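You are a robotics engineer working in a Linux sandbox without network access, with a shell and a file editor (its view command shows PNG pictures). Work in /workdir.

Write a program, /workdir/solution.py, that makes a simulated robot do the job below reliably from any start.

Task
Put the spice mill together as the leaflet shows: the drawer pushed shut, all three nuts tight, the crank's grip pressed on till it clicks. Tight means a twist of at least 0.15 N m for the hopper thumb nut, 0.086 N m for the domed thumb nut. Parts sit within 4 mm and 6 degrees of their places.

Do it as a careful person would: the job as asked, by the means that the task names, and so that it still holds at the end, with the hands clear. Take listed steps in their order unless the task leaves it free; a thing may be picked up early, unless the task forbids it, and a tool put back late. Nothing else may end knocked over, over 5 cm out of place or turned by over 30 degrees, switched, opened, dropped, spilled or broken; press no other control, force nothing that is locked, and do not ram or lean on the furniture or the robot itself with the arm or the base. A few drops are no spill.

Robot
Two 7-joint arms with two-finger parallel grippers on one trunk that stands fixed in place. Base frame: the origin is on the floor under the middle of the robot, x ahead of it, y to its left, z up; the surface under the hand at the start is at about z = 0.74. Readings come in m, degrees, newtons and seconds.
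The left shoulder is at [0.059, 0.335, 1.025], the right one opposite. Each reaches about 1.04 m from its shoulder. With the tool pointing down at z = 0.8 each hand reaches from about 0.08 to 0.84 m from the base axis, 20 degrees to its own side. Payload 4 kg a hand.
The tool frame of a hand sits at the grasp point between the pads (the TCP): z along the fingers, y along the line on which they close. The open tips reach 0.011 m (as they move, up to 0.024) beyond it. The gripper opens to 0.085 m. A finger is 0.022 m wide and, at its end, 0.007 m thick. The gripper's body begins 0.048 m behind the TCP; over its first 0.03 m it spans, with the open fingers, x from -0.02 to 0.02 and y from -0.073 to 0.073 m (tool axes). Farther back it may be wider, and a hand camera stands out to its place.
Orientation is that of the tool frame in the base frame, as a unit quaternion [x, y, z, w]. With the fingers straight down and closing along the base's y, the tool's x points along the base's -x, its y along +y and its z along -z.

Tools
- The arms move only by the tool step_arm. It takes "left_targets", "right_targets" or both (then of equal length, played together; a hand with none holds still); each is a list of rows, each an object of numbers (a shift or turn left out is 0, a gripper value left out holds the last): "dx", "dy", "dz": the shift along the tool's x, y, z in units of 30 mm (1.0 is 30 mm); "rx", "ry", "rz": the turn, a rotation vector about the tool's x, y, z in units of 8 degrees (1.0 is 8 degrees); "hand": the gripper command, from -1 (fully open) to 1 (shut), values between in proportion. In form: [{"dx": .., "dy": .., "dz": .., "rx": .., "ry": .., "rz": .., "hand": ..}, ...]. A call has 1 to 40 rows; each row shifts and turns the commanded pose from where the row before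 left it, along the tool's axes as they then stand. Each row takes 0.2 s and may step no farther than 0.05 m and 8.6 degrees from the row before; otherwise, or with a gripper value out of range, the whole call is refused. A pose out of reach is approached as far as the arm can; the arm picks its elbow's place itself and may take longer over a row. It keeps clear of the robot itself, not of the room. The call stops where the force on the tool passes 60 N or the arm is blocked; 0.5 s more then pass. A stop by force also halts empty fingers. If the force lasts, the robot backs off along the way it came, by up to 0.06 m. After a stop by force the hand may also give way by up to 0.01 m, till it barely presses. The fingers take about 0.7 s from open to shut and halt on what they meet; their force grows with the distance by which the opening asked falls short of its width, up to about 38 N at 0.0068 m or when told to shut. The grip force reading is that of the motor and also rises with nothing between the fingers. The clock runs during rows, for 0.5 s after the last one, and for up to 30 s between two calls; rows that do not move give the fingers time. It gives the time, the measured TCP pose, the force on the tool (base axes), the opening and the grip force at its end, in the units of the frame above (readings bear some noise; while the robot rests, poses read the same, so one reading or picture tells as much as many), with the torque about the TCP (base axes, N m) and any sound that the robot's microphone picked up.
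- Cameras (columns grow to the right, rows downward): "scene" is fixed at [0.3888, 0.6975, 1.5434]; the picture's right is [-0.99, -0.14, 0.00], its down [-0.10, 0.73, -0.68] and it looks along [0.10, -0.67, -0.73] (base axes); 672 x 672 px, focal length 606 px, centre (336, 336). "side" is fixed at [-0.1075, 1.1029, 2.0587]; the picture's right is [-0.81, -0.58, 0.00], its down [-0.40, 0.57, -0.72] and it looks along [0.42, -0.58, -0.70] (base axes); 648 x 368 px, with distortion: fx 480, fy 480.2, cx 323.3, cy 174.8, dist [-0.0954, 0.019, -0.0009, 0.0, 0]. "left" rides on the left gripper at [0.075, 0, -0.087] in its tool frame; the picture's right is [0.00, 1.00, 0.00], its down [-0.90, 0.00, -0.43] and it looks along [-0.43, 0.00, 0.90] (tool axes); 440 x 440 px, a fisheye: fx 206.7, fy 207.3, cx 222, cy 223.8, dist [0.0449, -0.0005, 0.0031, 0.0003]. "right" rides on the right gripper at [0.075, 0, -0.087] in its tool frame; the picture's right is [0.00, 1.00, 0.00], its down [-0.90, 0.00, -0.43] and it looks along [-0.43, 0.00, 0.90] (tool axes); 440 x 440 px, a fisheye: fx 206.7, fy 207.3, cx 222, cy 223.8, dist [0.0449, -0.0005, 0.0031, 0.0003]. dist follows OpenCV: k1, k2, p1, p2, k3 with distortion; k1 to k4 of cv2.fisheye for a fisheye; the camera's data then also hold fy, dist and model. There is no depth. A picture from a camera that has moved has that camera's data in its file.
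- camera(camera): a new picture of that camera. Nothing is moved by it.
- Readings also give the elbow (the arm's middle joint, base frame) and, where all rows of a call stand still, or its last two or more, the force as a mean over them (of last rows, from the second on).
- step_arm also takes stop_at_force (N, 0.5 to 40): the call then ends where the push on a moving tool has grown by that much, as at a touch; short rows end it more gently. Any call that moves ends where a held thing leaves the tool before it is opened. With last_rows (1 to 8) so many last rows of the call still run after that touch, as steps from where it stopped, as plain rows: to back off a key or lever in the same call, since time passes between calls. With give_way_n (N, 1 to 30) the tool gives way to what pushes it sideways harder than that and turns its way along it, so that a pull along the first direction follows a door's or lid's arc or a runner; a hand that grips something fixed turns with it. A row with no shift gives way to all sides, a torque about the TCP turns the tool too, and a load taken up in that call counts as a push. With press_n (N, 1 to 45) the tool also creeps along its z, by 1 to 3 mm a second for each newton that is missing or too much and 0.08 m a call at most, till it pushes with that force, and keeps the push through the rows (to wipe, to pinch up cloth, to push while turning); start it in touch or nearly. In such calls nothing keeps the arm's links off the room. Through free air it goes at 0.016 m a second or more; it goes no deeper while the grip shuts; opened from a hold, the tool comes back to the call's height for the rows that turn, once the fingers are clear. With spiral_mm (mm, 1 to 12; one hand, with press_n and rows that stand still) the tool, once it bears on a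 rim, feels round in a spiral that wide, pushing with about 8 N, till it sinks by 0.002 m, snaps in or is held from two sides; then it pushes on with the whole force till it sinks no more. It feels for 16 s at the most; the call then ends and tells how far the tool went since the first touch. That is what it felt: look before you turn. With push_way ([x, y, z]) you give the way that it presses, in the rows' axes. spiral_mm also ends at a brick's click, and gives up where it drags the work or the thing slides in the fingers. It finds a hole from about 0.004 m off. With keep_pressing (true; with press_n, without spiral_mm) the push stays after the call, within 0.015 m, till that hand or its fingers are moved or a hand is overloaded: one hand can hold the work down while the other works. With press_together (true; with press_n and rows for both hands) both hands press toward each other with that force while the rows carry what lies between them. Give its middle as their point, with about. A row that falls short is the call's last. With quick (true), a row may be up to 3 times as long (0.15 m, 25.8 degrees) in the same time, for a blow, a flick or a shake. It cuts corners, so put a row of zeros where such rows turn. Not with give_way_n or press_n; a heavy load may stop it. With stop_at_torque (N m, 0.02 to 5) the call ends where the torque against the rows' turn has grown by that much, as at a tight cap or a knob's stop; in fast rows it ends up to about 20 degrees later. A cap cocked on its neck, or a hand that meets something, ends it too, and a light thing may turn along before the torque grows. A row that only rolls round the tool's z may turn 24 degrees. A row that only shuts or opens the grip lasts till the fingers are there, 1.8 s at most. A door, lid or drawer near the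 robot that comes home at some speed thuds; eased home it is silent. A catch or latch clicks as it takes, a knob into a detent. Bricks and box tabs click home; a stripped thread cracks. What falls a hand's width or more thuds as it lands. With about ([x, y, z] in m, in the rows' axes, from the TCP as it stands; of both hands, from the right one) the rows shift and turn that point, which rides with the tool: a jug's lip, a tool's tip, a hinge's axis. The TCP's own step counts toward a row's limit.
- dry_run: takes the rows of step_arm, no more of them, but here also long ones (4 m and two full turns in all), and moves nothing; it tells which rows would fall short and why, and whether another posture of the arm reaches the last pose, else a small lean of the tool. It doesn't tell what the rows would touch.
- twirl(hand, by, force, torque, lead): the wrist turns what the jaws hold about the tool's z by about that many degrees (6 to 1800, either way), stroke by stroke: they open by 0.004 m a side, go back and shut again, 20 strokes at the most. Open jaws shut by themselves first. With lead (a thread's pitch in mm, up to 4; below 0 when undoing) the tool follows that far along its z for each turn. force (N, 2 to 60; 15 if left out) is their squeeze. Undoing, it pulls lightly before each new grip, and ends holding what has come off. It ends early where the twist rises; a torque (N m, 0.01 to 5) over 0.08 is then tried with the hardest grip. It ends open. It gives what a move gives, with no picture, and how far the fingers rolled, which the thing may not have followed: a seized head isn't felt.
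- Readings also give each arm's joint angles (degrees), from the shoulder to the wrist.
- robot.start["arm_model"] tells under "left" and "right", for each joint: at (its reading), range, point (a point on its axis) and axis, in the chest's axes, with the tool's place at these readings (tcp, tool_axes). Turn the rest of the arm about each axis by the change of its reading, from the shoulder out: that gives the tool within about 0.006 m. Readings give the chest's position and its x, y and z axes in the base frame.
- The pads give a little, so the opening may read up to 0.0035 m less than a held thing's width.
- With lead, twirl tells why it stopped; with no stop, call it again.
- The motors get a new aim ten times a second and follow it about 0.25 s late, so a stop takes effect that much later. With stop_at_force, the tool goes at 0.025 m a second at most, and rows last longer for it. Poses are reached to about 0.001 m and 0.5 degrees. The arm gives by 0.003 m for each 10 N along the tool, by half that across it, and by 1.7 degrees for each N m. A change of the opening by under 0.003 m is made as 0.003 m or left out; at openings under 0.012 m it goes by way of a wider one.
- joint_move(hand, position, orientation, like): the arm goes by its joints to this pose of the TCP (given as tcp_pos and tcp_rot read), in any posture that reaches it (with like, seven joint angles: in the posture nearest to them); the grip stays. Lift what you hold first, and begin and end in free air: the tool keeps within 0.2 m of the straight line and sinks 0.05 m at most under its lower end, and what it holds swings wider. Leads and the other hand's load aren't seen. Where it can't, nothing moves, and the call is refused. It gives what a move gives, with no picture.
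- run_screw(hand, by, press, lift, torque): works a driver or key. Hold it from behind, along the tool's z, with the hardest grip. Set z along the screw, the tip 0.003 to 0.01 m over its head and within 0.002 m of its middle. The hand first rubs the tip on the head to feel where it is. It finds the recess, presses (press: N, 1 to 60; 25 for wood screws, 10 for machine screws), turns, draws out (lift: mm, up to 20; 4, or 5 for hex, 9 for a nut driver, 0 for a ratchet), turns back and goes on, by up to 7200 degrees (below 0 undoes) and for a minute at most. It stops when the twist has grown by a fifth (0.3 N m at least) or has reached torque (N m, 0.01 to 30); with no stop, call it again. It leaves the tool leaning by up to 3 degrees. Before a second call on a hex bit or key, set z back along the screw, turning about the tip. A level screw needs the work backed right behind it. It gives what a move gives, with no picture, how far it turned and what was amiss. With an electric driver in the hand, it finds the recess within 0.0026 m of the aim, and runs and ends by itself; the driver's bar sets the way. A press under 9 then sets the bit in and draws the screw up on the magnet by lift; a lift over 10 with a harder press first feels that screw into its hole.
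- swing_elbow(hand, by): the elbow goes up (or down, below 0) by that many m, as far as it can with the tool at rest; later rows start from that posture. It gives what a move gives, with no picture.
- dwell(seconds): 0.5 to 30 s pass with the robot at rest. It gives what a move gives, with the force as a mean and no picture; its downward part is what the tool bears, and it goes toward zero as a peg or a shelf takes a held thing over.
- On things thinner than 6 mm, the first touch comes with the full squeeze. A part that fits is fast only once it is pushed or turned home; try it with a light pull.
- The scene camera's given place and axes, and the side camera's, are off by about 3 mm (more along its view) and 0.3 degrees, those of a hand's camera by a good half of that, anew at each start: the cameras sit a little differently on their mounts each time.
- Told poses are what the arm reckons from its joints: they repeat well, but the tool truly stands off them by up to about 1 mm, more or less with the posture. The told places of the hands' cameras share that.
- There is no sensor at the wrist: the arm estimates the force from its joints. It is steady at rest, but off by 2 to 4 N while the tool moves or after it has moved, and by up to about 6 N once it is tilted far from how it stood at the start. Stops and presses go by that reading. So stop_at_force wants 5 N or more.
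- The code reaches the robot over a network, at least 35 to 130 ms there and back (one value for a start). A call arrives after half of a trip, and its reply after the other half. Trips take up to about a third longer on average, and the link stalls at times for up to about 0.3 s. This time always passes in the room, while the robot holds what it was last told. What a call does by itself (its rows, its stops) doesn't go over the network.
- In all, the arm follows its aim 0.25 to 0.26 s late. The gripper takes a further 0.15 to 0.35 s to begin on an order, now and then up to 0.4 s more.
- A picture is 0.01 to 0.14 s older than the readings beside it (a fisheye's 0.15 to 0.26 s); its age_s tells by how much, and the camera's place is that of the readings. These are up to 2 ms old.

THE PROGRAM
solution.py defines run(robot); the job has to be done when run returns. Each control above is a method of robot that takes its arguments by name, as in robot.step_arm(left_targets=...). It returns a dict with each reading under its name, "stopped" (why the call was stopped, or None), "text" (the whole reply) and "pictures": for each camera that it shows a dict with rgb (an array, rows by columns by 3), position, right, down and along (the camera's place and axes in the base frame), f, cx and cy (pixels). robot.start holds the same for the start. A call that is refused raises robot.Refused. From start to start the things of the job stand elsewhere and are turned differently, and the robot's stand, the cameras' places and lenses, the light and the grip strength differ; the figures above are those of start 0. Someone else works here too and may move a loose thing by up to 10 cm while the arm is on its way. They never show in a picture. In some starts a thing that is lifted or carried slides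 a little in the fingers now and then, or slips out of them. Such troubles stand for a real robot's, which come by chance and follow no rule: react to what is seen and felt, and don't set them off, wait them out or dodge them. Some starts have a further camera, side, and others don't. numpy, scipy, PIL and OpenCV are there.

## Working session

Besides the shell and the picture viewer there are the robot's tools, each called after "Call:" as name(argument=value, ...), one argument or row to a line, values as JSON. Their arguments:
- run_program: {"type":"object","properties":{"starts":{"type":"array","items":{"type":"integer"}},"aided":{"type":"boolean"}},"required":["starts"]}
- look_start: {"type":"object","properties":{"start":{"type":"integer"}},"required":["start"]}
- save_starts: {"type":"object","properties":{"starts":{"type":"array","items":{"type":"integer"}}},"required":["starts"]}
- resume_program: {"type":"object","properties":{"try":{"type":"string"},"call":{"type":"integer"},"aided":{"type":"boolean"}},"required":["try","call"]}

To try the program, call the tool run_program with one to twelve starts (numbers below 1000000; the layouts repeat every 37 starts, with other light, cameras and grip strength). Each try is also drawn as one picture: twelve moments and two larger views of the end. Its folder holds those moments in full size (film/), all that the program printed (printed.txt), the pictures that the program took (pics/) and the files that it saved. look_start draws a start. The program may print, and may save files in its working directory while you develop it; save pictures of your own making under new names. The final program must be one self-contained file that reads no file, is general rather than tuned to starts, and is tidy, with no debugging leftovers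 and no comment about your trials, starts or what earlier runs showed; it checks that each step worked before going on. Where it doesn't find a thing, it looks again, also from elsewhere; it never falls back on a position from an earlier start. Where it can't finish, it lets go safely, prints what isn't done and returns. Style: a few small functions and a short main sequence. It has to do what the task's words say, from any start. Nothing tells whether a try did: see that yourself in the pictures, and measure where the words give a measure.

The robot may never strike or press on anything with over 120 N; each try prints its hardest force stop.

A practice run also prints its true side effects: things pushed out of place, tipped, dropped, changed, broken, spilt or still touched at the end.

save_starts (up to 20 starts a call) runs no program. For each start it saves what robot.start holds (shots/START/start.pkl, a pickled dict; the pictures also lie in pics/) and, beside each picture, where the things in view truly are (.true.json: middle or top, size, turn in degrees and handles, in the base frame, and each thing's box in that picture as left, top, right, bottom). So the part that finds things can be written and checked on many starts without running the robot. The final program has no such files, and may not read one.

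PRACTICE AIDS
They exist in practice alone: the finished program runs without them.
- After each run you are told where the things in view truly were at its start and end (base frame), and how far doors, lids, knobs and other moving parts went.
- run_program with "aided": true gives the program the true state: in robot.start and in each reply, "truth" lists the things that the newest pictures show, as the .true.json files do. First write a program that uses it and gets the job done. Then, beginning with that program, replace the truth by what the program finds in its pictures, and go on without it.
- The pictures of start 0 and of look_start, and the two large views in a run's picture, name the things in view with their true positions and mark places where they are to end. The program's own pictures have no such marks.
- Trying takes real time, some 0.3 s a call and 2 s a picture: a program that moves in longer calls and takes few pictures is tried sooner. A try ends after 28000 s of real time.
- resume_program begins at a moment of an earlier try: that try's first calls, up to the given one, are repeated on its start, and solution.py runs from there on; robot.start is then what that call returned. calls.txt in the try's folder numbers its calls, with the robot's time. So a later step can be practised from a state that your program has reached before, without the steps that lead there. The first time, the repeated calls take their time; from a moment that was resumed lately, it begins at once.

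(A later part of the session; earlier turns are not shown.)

```bash
cd /workdir; wc -l src/*.py tools/*.py exp/*.py; ls; ls runs | tail -20
```

```text
   207 src/a_geometry.py
   150 src/b_parts.py
   146 src/c_vision.py
   203 src/d_arm.py
    66 src/e_bench.py
   135 src/f_search.py
   124 src/g_plan.py
   242 src/h_skills.py
   287 src/i_steps.py
    95 tools/base.py
     8 tools/build.py
    20 tools/detect.py
    43 tools/dev.py
    55 tools/dims.py
    20 tools/grid.py
   133 tools/harness.py
    11 tools/mont.py
    14 tools/pecks.py
    38 tools/plans.py
    14 tools/show.py
     5 tools/sub.py
    35 tools/sv.py
    13 tools/top.py
     8 tools/truth.py
     8 tools/twirls.py
    23 exp/click.py
     2 exp/full.py
    46 exp/ins.py
    17 exp/play.py
    28 exp/torq.py
     2 exp/upto.py
  2198 total
b
exp
layouts
pics
runs
shots
solution.py
src
start0
tools
027_start3
027_start30
027_start35
027_start4
028_start1
028_start2
028_start27
028_start3
028_start30
028_start35
028_start4
028_start5
029_start35
030_start27
030_start35
030_start64
030_start72
031_start35
032_start35
033_start35
```

```bash
cd /workdir; cat src/a_geometry.py src/b_parts.py
```

```text
"""Assembles the spice mill. Lengths are in mm, angles in degrees, poses are 4 x 4 matrices."""
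import dataclasses
import functools
import itertools
import re
import time

import cv2
import numpy as np
from scipy import ndimage
from scipy.spatial import cKDTree
from scipy.spatial.transform import Rotation

# ---------------------------------------------------------------- poses

X, Y, Z = np.eye(3)


def unit(v):
    return v / (np.linalg.norm(v, axis=-1, keepdims=True) + 1e-12)


def shift(x=0.0, y=0.0, z=0.0):
    pose = np.eye(4)
    pose[:3, 3] = x, y, z
    return pose


def turn(axis, degrees):
    pose = np.eye(4)
    pose[:3, :3] = Rotation.from_rotvec(np.radians(degrees) * np.asarray(axis, float)).as_matrix()
    return pose


def inv(pose):
    return np.linalg.inv(pose)


def apply(pose, points):
    return np.asarray(points, float) @ pose[:3, :3].T + pose[:3, 3]


def rotvec(pose):
    return np.degrees(Rotation.from_matrix(pose[:3, :3]).as_rotvec())


def tilt_of(pose):
    return np.degrees(np.arccos(np.clip(pose[2, 2], -1, 1)))


def heading(vector):
    return np.degrees(np.arctan2(vector[1], vector[0]))


def wrap(angle, period=360):
    return (angle + period / 2) % period - period / 2


def grid(xs, ys):
    return np.array([(x, y, 0) for x in xs for y in ys], float)


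def upright(pose):
    """The pose with its z axis set vertical by the shortest turn."""
    level = turn(unit(np.cross(pose[:3, 2], Z)), tilt_of(pose)) @ pose
    level[:3, 3] = pose[:3, 3]
    return level


# ---------------------------------------------------------------- shapes

class Box:
    bands = ()

    def __init__(self, x, y, z):
        self.low, self.high = np.array([x, y, z], float).T

    def inside(self, points):
        return np.all((points >= self.low) & (points <= self.high), -1)

    def creases(self, spacing):
        """Points on the edges, each with the normals of the two faces that meet there."""
        middle, half, axes = (self.low + self.high) / 2, (self.high - self.low) / 2, np.eye(3)
        for k, a, b in itertools.product(range(3), (-1, 1), (-1, 1)):
            count = max(1, round(2 * half[k] / spacing))
            along = (np.arange(count)[:, None] + 0.5) / count * 2 - 1
            first, second = a * axes[k - 1], b * axes[k - 2]
            for point in middle + half * (along * axes[k] + first + second):
                yield point, first, second


class Lathe:
    """A turned solid; its profile runs anticlockwise through (radius, height) pairs."""

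    def __init__(self, profile, pose=np.eye(4)):
        self.profile, self.pose = np.array(profile, float).reshape(-1, 2), pose
        ends = np.roll(self.profile, -1, 0)
        self.normals = unit(ends - self.profile) @ [[0, -1], [1, 0]]
        self.bands = [band for band in zip(self.profile, ends, self.normals) if band[2][0] > 0.1]
        r, z = self.profile[:, 0].max(), self.profile[:, 1]
        corners = apply(pose, [[-r, -r, z.min()], [r, r, z.max()]])
        self.low, self.high = corners.min(0), corners.max(0)

    def inside(self, points):
        local = apply(inv(self.pose), points)
        r, z, odd = np.hypot(local[..., 0], local[..., 1]), local[..., 2], False
        for (r0, z0), (r1, z1) in zip(self.profile, np.roll(self.profile, -1, 0)):
            if z0 != z1:
                odd = odd ^ (((z0 > z) != (z1 > z)) & (r < r0 + (z - z0) * (r1 - r0) / (z1 - z0)))
        return odd

    def creases(self, spacing):
        for (r, z), first, second in zip(self.profile, np.roll(self.normals, 1, 0), self.normals):
            count = max(10, round(2 * np.pi * r / spacing)) if r > 0 else 0
            for angle in np.linspace(0, 2 * np.pi, count, endpoint=False):
                plane = np.array([[np.cos(angle), np.sin(angle), 0], Z]) @ self.pose[:3, :3].T
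                yield (r, z) @ plane + self.pose[:3, 3], first @ plane, second @ plane

    def contour(self, eye, spacing):
        """Where the view from eye grazes the round faces: points, tangents and normals."""
        e = apply(inv(self.pose), eye)
        for start, end, normal in self.bands:
            cosine = (start[0] - normal[1] * (e[2] - start[1]) / normal[0]) / (np.hypot(e[0], e[1]) + 1e-9)
            count = max(1, round(np.hypot(*(end - start)) / spacing))
            for side in (-1, 1) if abs(cosine) < 1 else ():
                angle = np.arctan2(e[1], e[0]) + side * np.arccos(cosine)
                plane = np.array([[np.cos(angle), np.sin(angle), 0], Z]) @ self.pose[:3, :3].T
                points = (start + (np.arange(count)[:, None] + 0.5) / count * (end - start)) @ plane
                yield np.stack(np.broadcast_arrays(points + self.pose[:3, 3], unit(end - start) @ plane,
                                                   normal @ plane), 1)


def tube(inner, outer, low, high, pose=np.eye(4)):
    return Lathe([inner, low, outer, low, outer, high, inner, high], pose)


class Shape:
    """A union of boxes and turned solids that tells which of its edges an eye sees."""

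    def __init__(self, *solids, spacing=2.0, cell=0.5):
        self.solids, self.spacing, self.cell = solids, spacing, cell
        self.low = np.min([s.low for s in solids], 0) - 1.25 * cell
        self.high = np.max([s.high for s in solids], 0) + 2 * cell
        self.middle = (self.low + self.high) / 2
        points, first, second = np.array([c for s in solids for c in s.creases(spacing)]).transpose(1, 0, 2)
        outward = unit(first + second)
        flush = self.inside(points + 0.2 * first - 0.1 * second) | self.inside(points + 0.2 * second - 0.1 * first)
        square = np.abs(np.sum(first * second, 1)) < 0.3
        real = ~(flush & square) | self.inside(points + 0.2 * outward)
        self.edges = np.stack([points, unit(np.cross(first, second)), outward], 1)[real]
        self.faces = np.stack([first, second], 1)[real]
        self.cells = np.zeros(np.ceil((self.high - self.low) / cell).astype(int), bool)
        for solid in solids:
            part = tuple(map(slice, *(((np.array([solid.low, solid.high]) - self.low) / cell).astype(int) + [[0], [1]])))
            self.cells[part] |= solid.inside(self.low + cell * (np.moveaxis(np.mgrid[part], 0, -1) + 0.5))
        skin = self.low + cell * (np.argwhere(self.cells & ~ndimage.binary_erosion(self.cells)) + 0.5)
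        _, sparse = np.unique(np.floor(skin / (1.5 * spacing)), axis=0, return_index=True)
        self.skin = np.concatenate([skin[sparse], points])

    def inside(self, points):
        return np.any([s.inside(points) for s in self.solids], 0)

    def hides(self, points, eye):
        """Which points lie behind or in this shape, seen from eye."""
        rays = eye - points
        length = np.linalg.norm(rays, axis=1, keepdims=True)
        rays = rays / length + 1e-9
        bounds = np.stack([self.low - points, self.high - points]) / rays
        near, far = np.maximum(bounds.min(0).max(1), 1.5 * self.cell), np.minimum(bounds.max(0).min(1), length[:, 0])
        hit = near < far
        if hit.any():
            steps = near[hit, None] + (far - near)[hit, None] * np.linspace(0, 1, 48) ** 1.5
            index = (points[hit, None] + steps[..., None] * rays[hit, None] - self.low) / self.cell
            index = np.clip(index.astype(int), 0, np.array(self.cells.shape) - 1)
            hit[hit] = self.cells[index[..., 0], index[..., 1], index[..., 2]].any(1)
        return hit

    def outline(self, eye):
        """The visible edge points with their tangents and outward directions, and which of them bound the shape."""
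        facing = np.einsum('nkj,nj->nk', self.faces, unit(eye - self.edges[:, 0])) > 0.03
        sharp = np.sum(self.faces[:, 0] * self.faces[:, 1], 1) < 0.75
        shown = np.where(sharp, facing.any(1), facing.sum(1) == 1)
        edges = np.concatenate([self.edges[shown]] + [
            line for s in self.solids if s.bands for line in s.contour(eye, self.spacing)])
        lifted = edges[:, 0] + 1.2 * self.cell * edges[:, 2]
        seen = ~self.hides(lifted, eye)
        buried = ~seen & self.inside(lifted)
        if buried.any():
            seen[buried] = ~self.hides(edges[buried, 0] + 3 * self.cell * unit(eye - edges[buried, 0]), eye)
        return edges[seen]

    @functools.cache
    def sketch(self, direction):
        """A sparse outline as seen from afar in a direction."""
        edges = self.outline(self.middle + 300 * unit(np.array(direction)))
        return edges[::len(edges) // 70 + 1]


class Wire:
    """Straight edges that are always in sight, each given by its two ends."""

    def __init__(self, lines, spacing):
        self.edges = np.array([(point, unit(end - start), 0 * end) for start, end in np.array(lines, float)
                               for point in np.linspace(start, end, round(np.linalg.norm(end - start) / spacing) + 1)])

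    def outline(self, eye):
        return self.edges


# ---------------------------------------------------------------- the things on the table

TABLE_TOP, BOARD_TOP = 740.0, 752.0
FLOOR, DECK, STUD, STUD_TOP, CRANK_SEAT, CRANK_PIN = 8.0, 66.0, 55.15, 84.0, 62.0, 85.0
GREY, WALNUT, BEECH, BRASS = (0.01, 0.02), (0.29, 0.22), (0.27, 0.39), (0.25, 0.8)  # log of red / green and green / blue


def square(half, low, high):
    return Box((-half, half), (-half, half), (low, high))


def rod(radius, low, high, pose=np.eye(4)):
    return Lathe([0, low, radius, low, radius, high, 0, high], pose)


def pair(x, y, z):
    """A box and its mirror image across x = 0."""
    return Box(x, y, z), Box((-x[1], -x[0]), y, z)


@dataclasses.dataclass(eq=False)
class Thing:
    """Something on the table. Its own z axis points up when it stands on its foot, which is at z = 0."""

    name: str
    shape: Shape
    tint: tuple = GREY
    radius: float = 0  # of its body
    period: int = 0  # it looks the same when turned by this angle; 0 for a round thing
    tilts: tuple = (0,)  # at which it can lie
    width: float = 0  # between the fingers
    tips: float = 0  # the height of the fingertips when it is held from above
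    band: tuple = ()  # the heights between which the fingers can hold it
    handles: tuple = (np.eye(4),)  # where it is held across the y axis; the first suits its mounting
    pose: np.ndarray = None  # None while it is not known where it is
    seat: np.ndarray = None  # its pose in the case, once it is mounted

    @property
    def core(self):
        return np.array([0, 0, self.shape.middle[2] if self.tint is not GREY else 8])

    def alike(self, pose):
        """The poses that look the same as this one."""
        return [pose @ turn(Z, angle) for angle in range(0, 360, self.period or 15)]

    def hold(self, height, lean=0, bite=0):
        """The two poses of a hand that leans over the thing, with its tips bite beyond the point at height."""
        return [shift(z=height) @ turn(Y, -lean) @ turn(Z, spin) @ DOWN @ shift(z=bite - tip_reach(self.width))
                for spin in (0, 180)]

    def top_holds(self):
        handles = self.handles[:None if self.tint is WALNUT else 1]
        return [handle @ hold for handle in handles for hold in self.hold(self.tips)[:2 if self.period == 360 else 1]]

    def all_holds(self):
        """The holds that leave the fingers free of the rest of the thing, each with the length that they grip."""
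        line = np.outer(np.arange(*self.band) + 0.5, Z)
        leans = range(-45, 46, 15) if self.period else range(0, 181, 10)
        ways = [(self.tips, 0, 0), *itertools.product(np.linspace(*self.band, 5)[1:4], leans, (2, 6))]
        for handle, way in itertools.product(self.handles, ways):
            for hold in self.hold(*way):
                x, _, z = apply(inv(hold), line).T
                depth = tip_reach(self.width) - z
                length = np.sum((depth > 0.5) & (np.abs(x) < np.minimum(10, 5 + depth)))
                if (length >= 5 or way == ways[0]) and hand_gap(handle @ hold, self.width + 3, self.shape.skin) > 0:
                    yield handle @ hold, 12 if way == ways[0] else min(length, 12)


def make_things():
    case = Shape(square(69.8, 0, 9.6), square(69.8, 56.3, 65.5), *pair((47.5, 60), (-58.5, 58.5), (9.6, 56.3)),
                 Box((-47.5, 47.5), (46, 58.5), (9.6, 56.3)), tube(22, 26, 65.5, 71.5),
                 Box((-22, 22), (-4.3, 4.3), (64, 66.2)),
                 rod(3, 65.5, STUD_TOP, shift(STUD, STUD)), rod(3, 65.5, STUD_TOP, shift(-STUD, -STUD)),
                 spacing=3, cell=1)
    drawer = Shape(*pair((41, 46), (-52, 52), (0, 43.4)), Box((-41, 41), (-52, -47), (0, 43.4)),
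                   Box((-41, 41), (47, 52), (0, 43.4)), Box((-41, 41), (-47, 47), (0, 5)),
                   Lathe([0, 0, 3, 0, 3, 8, 9, 10, 9, 16, 6, 18, 0, 18], shift(0, -52, 23.5) @ turn(X, 90)),
                   spacing=3, cell=1)
    spindle = Shape(Lathe([0, 0, 13.7, 0, 13.7, 2.6, 5, 18.6, 5, CRANK_SEAT, 0, CRANK_SEAT]),
                    square(3.5, CRANK_SEAT, 73), rod(3, 73, 85), spacing=1.5)
    hopper = Shape(Lathe([26.7, 0, 30, 0, 30, 14, 41, 48, 38, 48, 26.7, 12]), tube(5.8, 11, 40, 54),
                   *pair((9, 38), (-4.8, 4.8), (46, 49.7)), *pair((29, 74), (-7.8, 7.8), (0, 3.8)),
                   tube(3.7, 10.3, 0, 3.8, shift(78)), tube(3.7, 10.3, 0, 3.8, shift(-78)), cell=0.7)
    crank = Shape(*pair((4, 11), (-11, 11), (0, 11.8)), Box((-4, 4), (-11, -4), (0, 11.8)),
                  Box((-4, 4), (4, 11), (0, 11.8)), Box((11, 79), (-6.6, 6.6), (0, 6)),
                  rod(10, 0, 6, shift(CRANK_PIN)), rod(2.8, 6, 19.3, shift(CRANK_PIN)), spacing=1.5)
    nut = Shape(Lathe([2.8, 0, 7, 0, 7, 5.3, 11, 5.3, 11, 17, 2.8, 17]), spacing=1.5)
    dome = Shape(Lathe([3, 0, 12, 0, 12, 12, 10.5, 12, 9, 17.3, 3.6, 21, 0, 21, 0, 12, 3, 12]), spacing=1.5)
    grip = Shape(Lathe([3, 0, 8.8, 0, 8.8, 15, 12.8, 19.6, 13.7, 28.8, 11.9, 31.6, 6.4, 36, 0, 36, 0, 14, 3, 14]),
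                 spacing=1.5)
    board = Shape(Box((-165, 165), (-300, 300), (0, 12)), Box((-100, -60), (-129, -121), (12, 20)),
                  Box((-100, -60), (-192, -184), (12, 20)), spacing=5, cell=2)
    board.skin = np.concatenate([board.edges[:, 0], board.skin[board.skin[:, 2] > 13]])
    leaflet = Shape(Box((0, 4), (-210, 210), (0, 326)), spacing=6, cell=2)
    walls = shift(0, -49.5), shift(0, 49.5), shift(43.5) @ turn(Z, 90), shift(-43.5) @ turn(Z, 90)
    things = [Thing("board", board), Thing("leaflet", leaflet),
              Thing("case", case, WALNUT, 70, 360, (0,), 52, DECK + 0.7, (66, 72), (np.eye(4), turn(Z, 90))),
              Thing("drawer", drawer, BEECH, 46, 360, (0,), 5, 34, (22, 44), walls),
              Thing("hopper", hopper, BRASS, 41, 180, (0,), 22, 39, (40, 54)),
              Thing("grip", grip, BEECH, 14, 0, (0, 80, 138, 180), 27, 16, (20, 31)),
              Thing("domed nut", dome, BRASS, 12, 0, (0, 90, 120, 150), 24, 3, (0, 12)),
              Thing("crank", crank, GREY, 11, 360, (0,), 22, 2, (0, 12)),
              Thing("ring", Shape(tube(15, 21, 0, 15.5)), GREY, 21, 0, (0, 90), 42, 7.5, (0, 16)),
              Thing("spindle", spindle, GREY, 14, 0, (0, 98, 70, 57), 10, 45, (24, 44)),
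              Thing("first nut", nut, GREY, 11, 0, (0, 90, 180), 22, 9, (5, 17)),
              Thing("second nut", nut, GREY, 11, 0, (0, 90, 180), 22, 9, (5, 17))]
    return {thing.name: thing for thing in things}


# ---------------------------------------------------------------- the hand

FULL_OPENING = 85.0
DOWN = turn(Y, 180)
CAMERA_MOUNT = shift(75, 0, -87.3) @ turn(Y, -25.46) @ turn(Z, 90)
PAD_EDGES = np.array([[-11, 42.93, -24.3, -11, 42.93, 5.7], [-6, 43, 11.06, 6, 43, 11.06],
                      [11, 44.5, 7.44, 11, 48, 7.44], [11, 49.52, -24.3, 11, 49.52, 5.7],
                      [11, 44.32, -24.3, 11, 44.32, 5.7], [11, 44.5, -26.86, 11, 48.5, -26.86]]).reshape(-1, 2, 3)
OPEN_PADS = Wire(np.concatenate([PAD_EDGES, PAD_EDGES * [1, -1, 1]]), 1.0)
CORNERS = np.array(list(itertools.product((0, 1), repeat=3)))


def tip_reach(opening):
    """How far the fingertips stand beyond the TCP."""
    return np.sqrt(57 ** 2 - (opening / 2 - 6) ** 2) - 32.8


def hand_boxes(opening):
    """The half of the hand at y > 0 as boxes (low and high corner): finger, links, palm, wrist and fittings."""
    y, z = opening / 2, tip_reach(opening)
    return np.array([[-6, y, z - 4, 6, y + 7, z], [-11, y, z - 10, 11, y + 7.5, z - 3.6],
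                     [-11, y, z - 38, 11, y + 13, z - 10],
                     [-15, y + 2, z - 50, 15, y + 26, z - 35], [-20, y, z - 68, 20, min(73, y + 45), z - 50],
                     [-20, 0, -100, 20, 44, -48], [-20, 0, -100, 20, 73, z - 68], [-40, 0, -200, 40, 40, -100],
                     [-47, 0, -370, 47, 47, -200], [-58, 0, -124, -37, 20, -82], [37, 0, -125, 99, 15, -81],
                     [38, 0, -182, 86, 47, -129]]).reshape(-1, 2, 3)


def box_corners(boxes):
    corners = boxes[:, CORNERS, np.arange(3)]
    return np.concatenate([corners, corners * [1, -1, 1]])


def hand_gap(tool, opening, points):
    """How near the hand comes to any of the points, up to 40 mm."""
    boxes, local = hand_boxes(opening), apply(inv(tool), points)
    local[:, 1] = np.abs(local[:, 1])
    near = local[np.all((local > boxes[:, 0].min(0) - 40) & (local < boxes[:, 1].max(0) + 40), 1), None]
    return np.sqrt(np.square(np.maximum(np.maximum(boxes[:, 0] - near, near - boxes[:, 1]), 0)).sum(2).min(initial=1600))
```

```bash
cd /workdir; cat src/c_vision.py
```

```text
# ---------------------------------------------------------------- pictures

OPPONENT = np.array([[1, 1, 1], [2.4, -2.4, 0], [1.2, 1.2, -2.4]], np.float32).T / 3


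class View:
    """A picture of a hand's fisheye camera, with the pose of that camera and of the hand."""

    def __init__(self, picture, pose, tool, opening):
        self.tool = tool
        self.place(pose)
        self.focal, self.centre = np.array([picture["f"], picture["fy"]]), np.array([picture["cx"], picture["cy"]])
        self.bend = np.append(picture["dist"][::-1], 1.0)
        self.rgb = cv2.GaussianBlur(picture["rgb"].astype(np.float32), (0, 0), 0.5)
        self.image = self.rgb @ OPPONENT
        self.tint = -np.diff(np.log(self.rgb + 10), axis=2)
        self.free = np.zeros(self.rgb.shape[:2], np.uint8)
        self.free[4:-4, 4:-4] = 1
        self.free &= cv2.circle(np.zeros_like(self.free), tuple(self.centre.astype(int)), 240, 1, -1)
        for corners in box_corners(hand_boxes(opening)[:7]).astype(float):
            frame = (corners[:, None] + np.linspace(0, 1, 5)[:, None, None, None] * (corners - corners[:, None]))
            cv2.fillConvexPoly(self.free, cv2.convexHull(self.project(apply(tool, frame.reshape(-1, 3))).astype(np.int32)), 0)

    def place(self, pose):
        self.eye, self.from_base = pose[:3, 3], inv(pose)

    def project(self, points):
        local = apply(self.from_base, points)
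        radius = np.hypot(local[..., :1], local[..., 1:2]) + 1e-9
        angle = np.minimum(np.arctan2(radius, local[..., 2:]), 1.6)
        return self.centre + self.focal * local[..., :2] / radius * angle * np.polyval(self.bend, angle ** 2)

    def index(self, pixels):
        index = np.clip(np.rint(pixels).astype(int), 0, np.array(self.free.shape[::-1]) - 1)
        return index[..., 1], index[..., 0]

    def shows(self, pixels):
        return self.free[self.index(pixels)] > 0

    def ridges(self):
        """How clearly an edge runs through each pixel, for each of eight directions."""
        smooth = cv2.GaussianBlur(self.image, (0, 0), 0.6)
        down, right = np.gradient(smooth, axis=(0, 1)) / (smooth[..., :1] + 25)
        slopes = np.array([np.linalg.norm(right * np.cos(a) + down * np.sin(a), axis=2) for a in np.arange(8) * np.pi / 8])
        return np.clip((np.roll(slopes, 4, 0) - slopes) / 0.05 - 0.15, 0, 1).astype(np.float32)

    def knots(self):
        """Where edges of all directions lie close together, as round a small thing."""
        return np.sort([cv2.GaussianBlur(ridge, (0, 0), 5) for ridge in self.ridges], 0)[:4].mean(0)

    def sees(self, points, others=()):
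        seen = self.shows(self.project(points))
        for other, place in others:
            if seen.any():
                seen[seen] = ~other.hides(apply(inv(place), points[seen]), apply(inv(place), self.eye))
        return seen

    def tints(self, points, others=()):
        return self.tint[self.index(self.project(points[self.sees(points, others)]))]

    def sample(self, image, pixels):
        pixels = pixels.astype(np.float32)
        return cv2.remap(image, pixels[..., 0], pixels[..., 1], cv2.INTER_CUBIC, borderMode=cv2.BORDER_REPLICATE)

    def edges(self, shape, pose, others=()):
        """The edge points of a shape, in its own frame, that this picture should show."""
        edges = shape.outline(apply(inv(pose), self.eye))
        return edges[self.sees(apply(pose, edges[:, 0]), others)]

    def probe(self, edges, pose, reach):
        """For each edge point: its pixel, its normal, and the offset and contrast of the nearest edge across it."""
        pixels = self.project(apply(pose, edges[:, 0]))
        along = unit(self.project(apply(pose, edges[:, 0] + 0.1 * edges[:, 1])) - pixels)
        normal = along @ [[0, 1], [-1, 0]]
        offsets = np.arange(-reach - 1, reach + 1.1, 0.5)
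        line = pixels[:, None] + offsets[:, None] * normal[:, None]
        before, middle, after = (self.sample(self.image, line + k * along[:, None]) for k in (-1, 0, 1))
        level = middle[:, 1:-1, 0] + 25
        across = np.linalg.norm((before + middle + after)[:, 2:] - (before + middle + after)[:, :-2], axis=2) / 3
        slope = across / level
        left, peak, right = across[:, :-2], across[:, 1:-1], across[:, 2:]
        contrast = (slope - np.linalg.norm(after - before, axis=2)[:, 1:-1] / 2 / level)[:, 1:-1]
        merit = np.sqrt(np.clip(contrast, 0, 0.15)) * np.exp(-(offsets[2:-2] / reach) ** 2)
        merit *= (peak >= left) & (peak > right)
        best = np.arange(len(edges)), merit.argmax(1)
        fine = 0.25 * (left - right)[best] / np.minimum((left + right - 2 * peak)[best], -1e-6)
        return pixels, normal, offsets[2:-2][best[1]] + np.clip(fine, -0.5, 0.5), contrast[best] * (merit[best] > 0)


def nudged(pose, step, pivot):
    """The pose turned about pivot and shifted, by a step given in the base frame."""
    return shift(*pivot + step[:3]) @ turn(step[3:], 1) @ shift(*-pivot) @ pose


def fit(shape, pose, views, slack, others=(), reaches=(5, 4, 3, 2, 2, 1.5), frame=None):
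    """Draws a shape onto the edges in the views; slack is how far it may shift along and turn about the frame's axes."""
    frame = shift(*pose[:3, 3]) if frame is None else frame
    axes, pivot = np.kron(np.eye(2), frame[:3, :3]), frame[:3, 3]
    prior, total = axes @ np.diag(1 / np.square(slack)) @ axes.T, np.zeros(6)
    for count, reach in enumerate(reaches):
        if count % 3 == 0:
            outlines = [(view, view.edges(shape, pose, others)) for view in views]
        rows, gaps, weights = [np.zeros((0, 6))], [[]], [[]]
        for view, edges in outlines:
            if len(edges):
                pixels, normal, offset, contrast = view.probe(edges, pose, reach)
                points = apply(pose, edges[:, 0])
                pull = np.sum((view.project(points + 0.1 * np.eye(3)[:, None]) - pixels) * normal, 2).T / 0.1
                rows.append(np.hstack([pull, np.radians(np.cross(points - pivot, pull))]))
                gaps.append(offset)
                weights.append(np.clip(contrast / 0.06 - 0.15, 0, 1))
        rows, gaps, weights, step = np.vstack(rows), np.concatenate(gaps), np.concatenate(weights), np.zeros(6)
        for width in (reach, reach / 2, reach / 3, reach / 3):
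            trust = weights / (1 + ((gaps - rows @ step) / width) ** 2) ** 2 / width ** 2 / 4
            step = np.linalg.solve(rows.T * trust @ rows + prior, rows.T * trust @ gaps - prior @ total)
        pose, pivot, total = nudged(pose, step, pivot), pivot + step[:3], total + step
    return pose


def support(shape, pose, views, others=()):
    """The share of the shape's edges that the views show, and the number of edge points tested."""
    found = [[]]
    for view in views:
        edges = view.edges(shape, pose, others)
        if len(edges):
            _, _, offset, contrast = view.probe(edges, pose, 1.5)
            found.append(np.clip(contrast / 0.05 - 0.15, 0, 1) * np.exp(-(offset / 1.1) ** 2))
    found = np.concatenate(found)
    return found.sum() / (len(found) + 5), len(found)


def scan(shape, pose, views, offsets):
    """Roughly how well the views show the shape when it is shifted by each of the offsets."""
    found, tested = 0, 0
    for view in views:
        edges = shape.sketch(tuple(np.rint(5 * unit(apply(inv(pose), view.eye) - shape.middle))))
        points = apply(pose, edges[:, 0])
        along = view.project(apply(pose, edges[:, 0] + edges[:, 1])) - view.project(points)
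        direction = np.rint(heading(along.T) / 22.5).astype(int) % 8
        index = view.index(view.project(points + offsets[:, None]))
        found = found + np.mean(view.ridges[(direction, *index)] * view.free[index], 1)
        tested = tested + np.mean(view.free[index], 1)
    return found / (tested + 0.3)
```

```bash
cd /workdir; cat src/d_arm.py src/e_bench.py
```

```text
# ---------------------------------------------------------------- the arms

CRUISE, UPPER_ARM, FOREARM, WRIST, SWIVEL = 1000.0, 421.0, 314.5, 310.0, -20.0


class Trouble(Exception):
    """A step went wrong, so that it has to be tried afresh."""


def lean_and_yaw(tool):
    """Splits a hand's orientation into its lean from straight down (a rotation vector) and its yaw."""
    swing = unit(np.cross(-Z, tool[:3, 2])) * (180 - tilt_of(tool))
    return np.r_[swing, heading(-(turn(swing, -1) @ tool)[:3, 0])]


def at_height(pose, height):
    return shift(z=height - pose[2, 3]) @ pose


def between(start, goal, pace):
    """The poses of a straight move from start to goal, pace mm apart."""
    step = np.r_[goal[:3, 3] - start[:3, 3], rotvec(goal @ inv(start))]
    count = int(max(np.linalg.norm(step[:3]) / pace, np.linalg.norm(step[3:]) / min(8.2, pace))) + 1
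    return [nudged(start, step * (k + 1) / count, start[:3, 3]) for k in range(count)]


class Arm:
    def __init__(self, robot, name, bench):
        self.robot, self.name, self.bench = robot, name, bench
        self.side = 1 if name == "left" else -1
        self.shoulder = 1000 * np.array(robot.start["chest position"]) + (59, 335 * self.side, 0)
        self.mount, self.cast, self.held, self.in_hand, self.busy = CAMERA_MOUNT, 0, None, None, False
        self.home = shift(330, 420 * self.side, 1040) @ turn(Z, 120 * self.side) @ DOWN
        self.read(robot.start)
        self.aim = self.pose

    @property
    def partner(self):
        return self.bench.arms[self is self.bench.arms[0]]

    @property
    def load(self):
        """The pose of what the hand holds."""
        return self.pose @ self.in_hand

    def stretch(self, wrist):
        return np.linalg.norm(wrist - self.shoulder, axis=-1)

    def spans(self, goal):
        return 280 < self.stretch(apply(goal, -WRIST * Z)) < 725

    def solve(self, goal):
        """Joint angles with the elbow up and the wrist bent down that about reach goal, or None."""
        if not self.spans(goal):
            return None
        wrist = apply(goal, -WRIST * Z) - self.shoulder
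        elbow = np.degrees(np.arccos((wrist @ wrist - UPPER_ARM ** 2 - FOREARM ** 2) / (2 * UPPER_ARM * FOREARM)))
        forearm = turn(Z, SWIVEL * self.side) @ turn(Y, elbow)
        x, y, z = UPPER_ARM * Z + FOREARM * forearm[:3, 2]
        out = np.sqrt(max(0, wrist[:2] @ wrist[:2] - y ** 2))
        yaw, pitch = heading(wrist) - heading((out, y)), heading((wrist[2], out)) - heading((z, x))
        hand = inv(turn(Z, yaw) @ turn(Y, pitch) @ forearm) @ goal @ turn(Z, 180)
        twist, bend, roll = Rotation.from_matrix(hand[:3, :3]).as_euler("ZYZ", degrees=True)
        joints = np.array([-self.side * yaw, pitch, SWIVEL, elbow, self.side * twist, bend, self.side * roll])
        return joints if abs(twist) < 120 and 15 < bend < 112 and abs(roll) < 160 else None

    def read(self, reply):
        self.reply, self.stopped = reply, reply["stopped"]
        self.pose = shift(*1000 * np.array(reply[self.name + "_tcp_pos"]))
        self.pose[:3, :3] = Rotation.from_quat(reply[self.name + "_tcp_rot"]).as_matrix()
        self.opening, self.joints = 1000 * reply[self.name + "_grip_width"], reply[self.name + "_joint angles"]

    def rows(self, poses):
        steps = [inv(a) @ b for a, b in zip([self.aim, *poses], poses)]
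        rows = [dict(zip(("dx", "dy", "dz", "rx", "ry", "rz"), np.r_[s[:3, 3] / 30, rotvec(s) / 8].tolist())) for s in steps]
        return {self.name + "_targets": rows}

    def follow(self, poses, **options):
        """Moves through the poses; tells whether the hand got to the last one without a stop."""
        for first in range(0, len(poses), 40):
            self.read(self.robot.step_arm(**self.rows(poses[first:first + 40]), **options))
            yielded = self.stopped or "press_n" in options or "give_way_n" in options
            self.aim = self.pose if yielded else poses[first:first + 40][-1]
            self.check_load()
            if self.stopped:
                return False
        return True

    def line(self, goal, pace=25, **options):
        return self.follow(between(self.aim, goal, pace), **options)

    def rise(self, height, pace=25, **options):
        return self.line(shift(z=height) @ self.aim, pace, **options)

    def settle(self, goal, like=None):
        """Goes to goal by the joints, which is more exact than a straight move."""
        self.read(self.robot.joint_move(hand=self.name, position=(goal[:3, 3] / 1000).tolist(),
                                        orientation=Rotation.from_matrix(goal[:3, :3]).as_quat().tolist(),
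                                        like=list(map(float, self.joints if like is None else like))))
        self.aim = self.pose if self.stopped else goal
        self.check_load()
        if self.stopped:
            raise Trouble(f"the {self.name} hand was stopped: {self.stopped}")

    def set_fingers(self, opening):
        self.read(self.robot.step_arm(**{self.name + "_targets": [{"hand": float(np.clip(1 - 2 * opening / FULL_OPENING, -1, 1))}]}))

    def twirl(self, angle, torque):
        """Screws on what is between the fingers; tells whether the twist rose to torque."""
        self.read(self.robot.twirl(hand=self.name, by=angle, lead=1.0, force=15, torque=torque))
        self.aim = self.pose
        if self.stopped and "twist" not in self.stopped:
            raise Trouble(f"the turning ended early: {self.stopped}")
        return "torque asked" in (self.stopped or "")

    def check_load(self):
        if self.held and (self.opening < max(1.5, self.held.width - 8) or re.search("left the|slipped out", self.stopped or "")):
            lost, self.held = self.held, None
            self.bench.put(lost, None)
            raise Trouble(f"the {lost.name} slipped out of the fingers")
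        if self.held:
            self.bench.put(self.held, self.load)

    def release(self):
        thing, self.held = self.held, None
        self.set_fingers(thing.width + 10)

    def withdraw(self, distance=40):
        self.line(self.aim @ shift(z=-distance), 10)

    def park(self):
        """Takes the hand out of the way, and the arm back to an easy posture."""
        if self.aim is not self.home:
            self.go(self.home, 30)
            self.settle(self.home, self.solve(self.home))

    def look(self):
        time.sleep(0.4)  # a picture is older than its readings, so the hand has to be at rest for a moment
        picture, tool = self.robot.camera(camera=self.name)["pictures"][self.name], np.eye(4)
        tool[:3, :3] = Rotation.from_matrix(np.stack([picture[k] for k in ("right", "down", "along")], 1)).as_matrix()
        tool = tool @ inv(CAMERA_MOUNT)
        tool[:3, 3] = self.pose[:3, 3]
        view = View(picture, tool @ self.mount, tool, self.opening)
        view.tint -= self.cast
        return view

    def calibrate(self, views):
        """Learns how the camera sits on its mount from where the open pads show in the views."""
        offsets = []
        for view in views:
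            free, view.free = view.free, np.ones_like(view.free)
            offsets.append((inv(view.tool) @ fit(OPEN_PADS, view.tool, [view], [3, 3, 3, 0.01, 0.01, 0.01]))[:3, 3])
            view.free = free
        self.mount = shift(*-np.median(offsets, 0)) @ self.mount
        for view in views:
            view.place(view.tool @ self.mount)

    def clearance(self, tool):
        return self.bench.clearance(tool, self.opening, self.held, self.in_hand)

    def route(self, goal, winding, margin):
        """Poses from here to goal, raised wherever the hand or its load would come too near something."""
        start, end = lean_and_yaw(self.aim), lean_and_yaw(goal)
        end[3] = start[3] + winding + wrap(end[3] - start[3] - winding)
        way, swing = goal[:3, 3] - self.aim[:3, 3], end - start
        count = int(max(np.linalg.norm(way) / 22, (np.linalg.norm(swing[:3]) + abs(swing[3])) / 8)) + 1
        poses, heights = [], []
        for share in np.linspace(0, 1, count + 1):
            angles = start + share * swing
            poses.append(shift(*self.aim[:3, 3] + share * way) @ turn(angles[:3], 1) @ turn(Z, angles[3]) @ DOWN)
            clear = (h for h in range(0, 300, 8) if self.clearance(shift(z=h) @ poses[-1]) >= margin)
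            heights.append(poses[-1][2, 3] + (next(clear, 300) if 0 < share < 1 else 0))
        heights = np.minimum(np.maximum.accumulate(heights), np.maximum.accumulate(heights[::-1])[::-1])
        path = [self.aim]
        for pose, height in zip(poses[1:], heights[1:]):
            pose, climb = at_height(pose, height), height - path[-1][2, 3]
            if abs(climb) > abs(way[2]) / count + 1:
                corner = at_height(path[-1], height) if climb > 0 else at_height(pose, path[-1][2, 3])
                path += between(path[-1], corner, 25)
            path += between(path[-1], pose, 25)
        return path[1:]

    def in_reach(self, path):
        sparse = path[::-1][::len(path) // 40 + 1][::-1]
        return "fall short" not in self.robot.dry_run(**self.rows(sparse))["text"]

    def go(self, goal, margin=20):
        """Takes the hand to goal, clear of everything; by the joints, high up, if the posture has to change."""
        joints = self.solve(goal)
        if joints is None:
            raise Trouble(f"the {self.name} hand does not reach where it is needed")
        path = self.route(goal, self.side * (self.joints[6] - joints[6]), margin)
        if self.joints[5] < 0 or abs(self.joints[2] - joints[2]) > 45 or not self.in_reach(path):
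            height = max(CRUISE, *(pose[2, 3] for pose in path))
            self.line(at_height(self.aim, height))
            self.settle(at_height(goal, height), joints)
            path = between(self.aim, goal, 25)
        if not self.follow(path) or np.linalg.norm(self.pose[:3, 3] - goal[:3, 3]) > 12:
            self.aim = self.pose
            raise Trouble(f"the {self.name} hand did not get to its goal: {self.stopped}")
        self.settle(goal)


# ---------------------------------------------------------------- what stands where

@functools.lru_cache(16)
def cloud(placed):
    points = np.concatenate([np.zeros((1, 3))] + [apply(np.reshape(pose, (4, 4)), shape.skin) for shape, pose in placed])
    return points, cKDTree(points, balanced_tree=False)


class Bench:
    """The two arms, and what is known of the things on the table."""

    def __init__(self, robot):
        self.arms = [Arm(robot, name, self) for name in ("left", "right")]
        self.things = make_things()
        self.board, self.leaflet, self.case, *self.parts = self.things.values()
        self.site = None  # the pose for the case while room has to be kept for it and for the drawer

    def standing(self, *without):
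        return [thing for thing in self.things.values() if thing.pose is not None and thing not in without]

    def riders(self, thing):
        return [part for part in self.parts if thing is self.case and part.seat is not None]

    def put(self, thing, pose):
        """Notes the pose of a thing, and of all that is mounted on it."""
        thing.pose = pose
        for part in self.riders(thing):
            part.pose = None if pose is None else pose @ part.seat

    def ground(self, points, rim=0):
        if self.board.pose is None:
            return np.full(np.shape(points)[:-1], BOARD_TOP)
        x, y, _ = np.moveaxis(apply(inv(self.board.pose), points), -1, 0)
        on_rail = (np.abs(x + 80) < 20 + rim) & (np.abs(np.abs(y + 156.5) - 31.5) < 4 + rim)
        return np.where((np.abs(x) < 165 + rim) & (np.abs(y) < 300 + rim), BOARD_TOP + 8 * on_rail, TABLE_TOP)

    def resting(self, thing, pose):
        """The pose lowered or raised till the thing touches the board or the table."""
        points = apply(pose, thing.shape.edges[:, 0])
        return shift(z=np.max(self.ground(points, -1.5) - points[:, 2])) @ pose

    def obstacles(self, *without):
        return cloud(tuple((thing.shape, tuple(thing.pose.ravel())) for thing in self.standing(*without)))

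    def headroom(self, tool, opening):
        corners = apply(tool, box_corners(hand_boxes(opening)).reshape(-1, 3))
        return np.min(corners[:, 2] - self.ground(corners, 1))

    def room(self, thing, pose):
        """How near the thing would come to anything else at this pose, up to 40 mm."""
        skin = apply(pose, thing.shape.skin[::len(thing.shape.skin) // 700 + 1])
        return min(40, self.obstacles(thing, *self.riders(thing))[1].query(skin, distance_upper_bound=40)[0].min())

    def clearance(self, tool, opening, held=None, in_hand=None):
        """How near the hand and its load come to anything, up to 40 mm."""
        gap = min(hand_gap(tool, opening, self.obstacles(held, *self.riders(held))[0]), self.headroom(tool, opening))
        if held:
            pose = tool @ in_hand
            return min(gap, self.room(held, pose), pose[2, 3] - self.resting(held, pose)[2, 3])
        return gap

    def hiders(self, thing, pose):
        return [(other.shape, other.pose) for other in self.standing(thing, self.board, self.leaflet)
                if np.linalg.norm(other.pose[:3, 3] - pose[:3, 3]) < 220]
```

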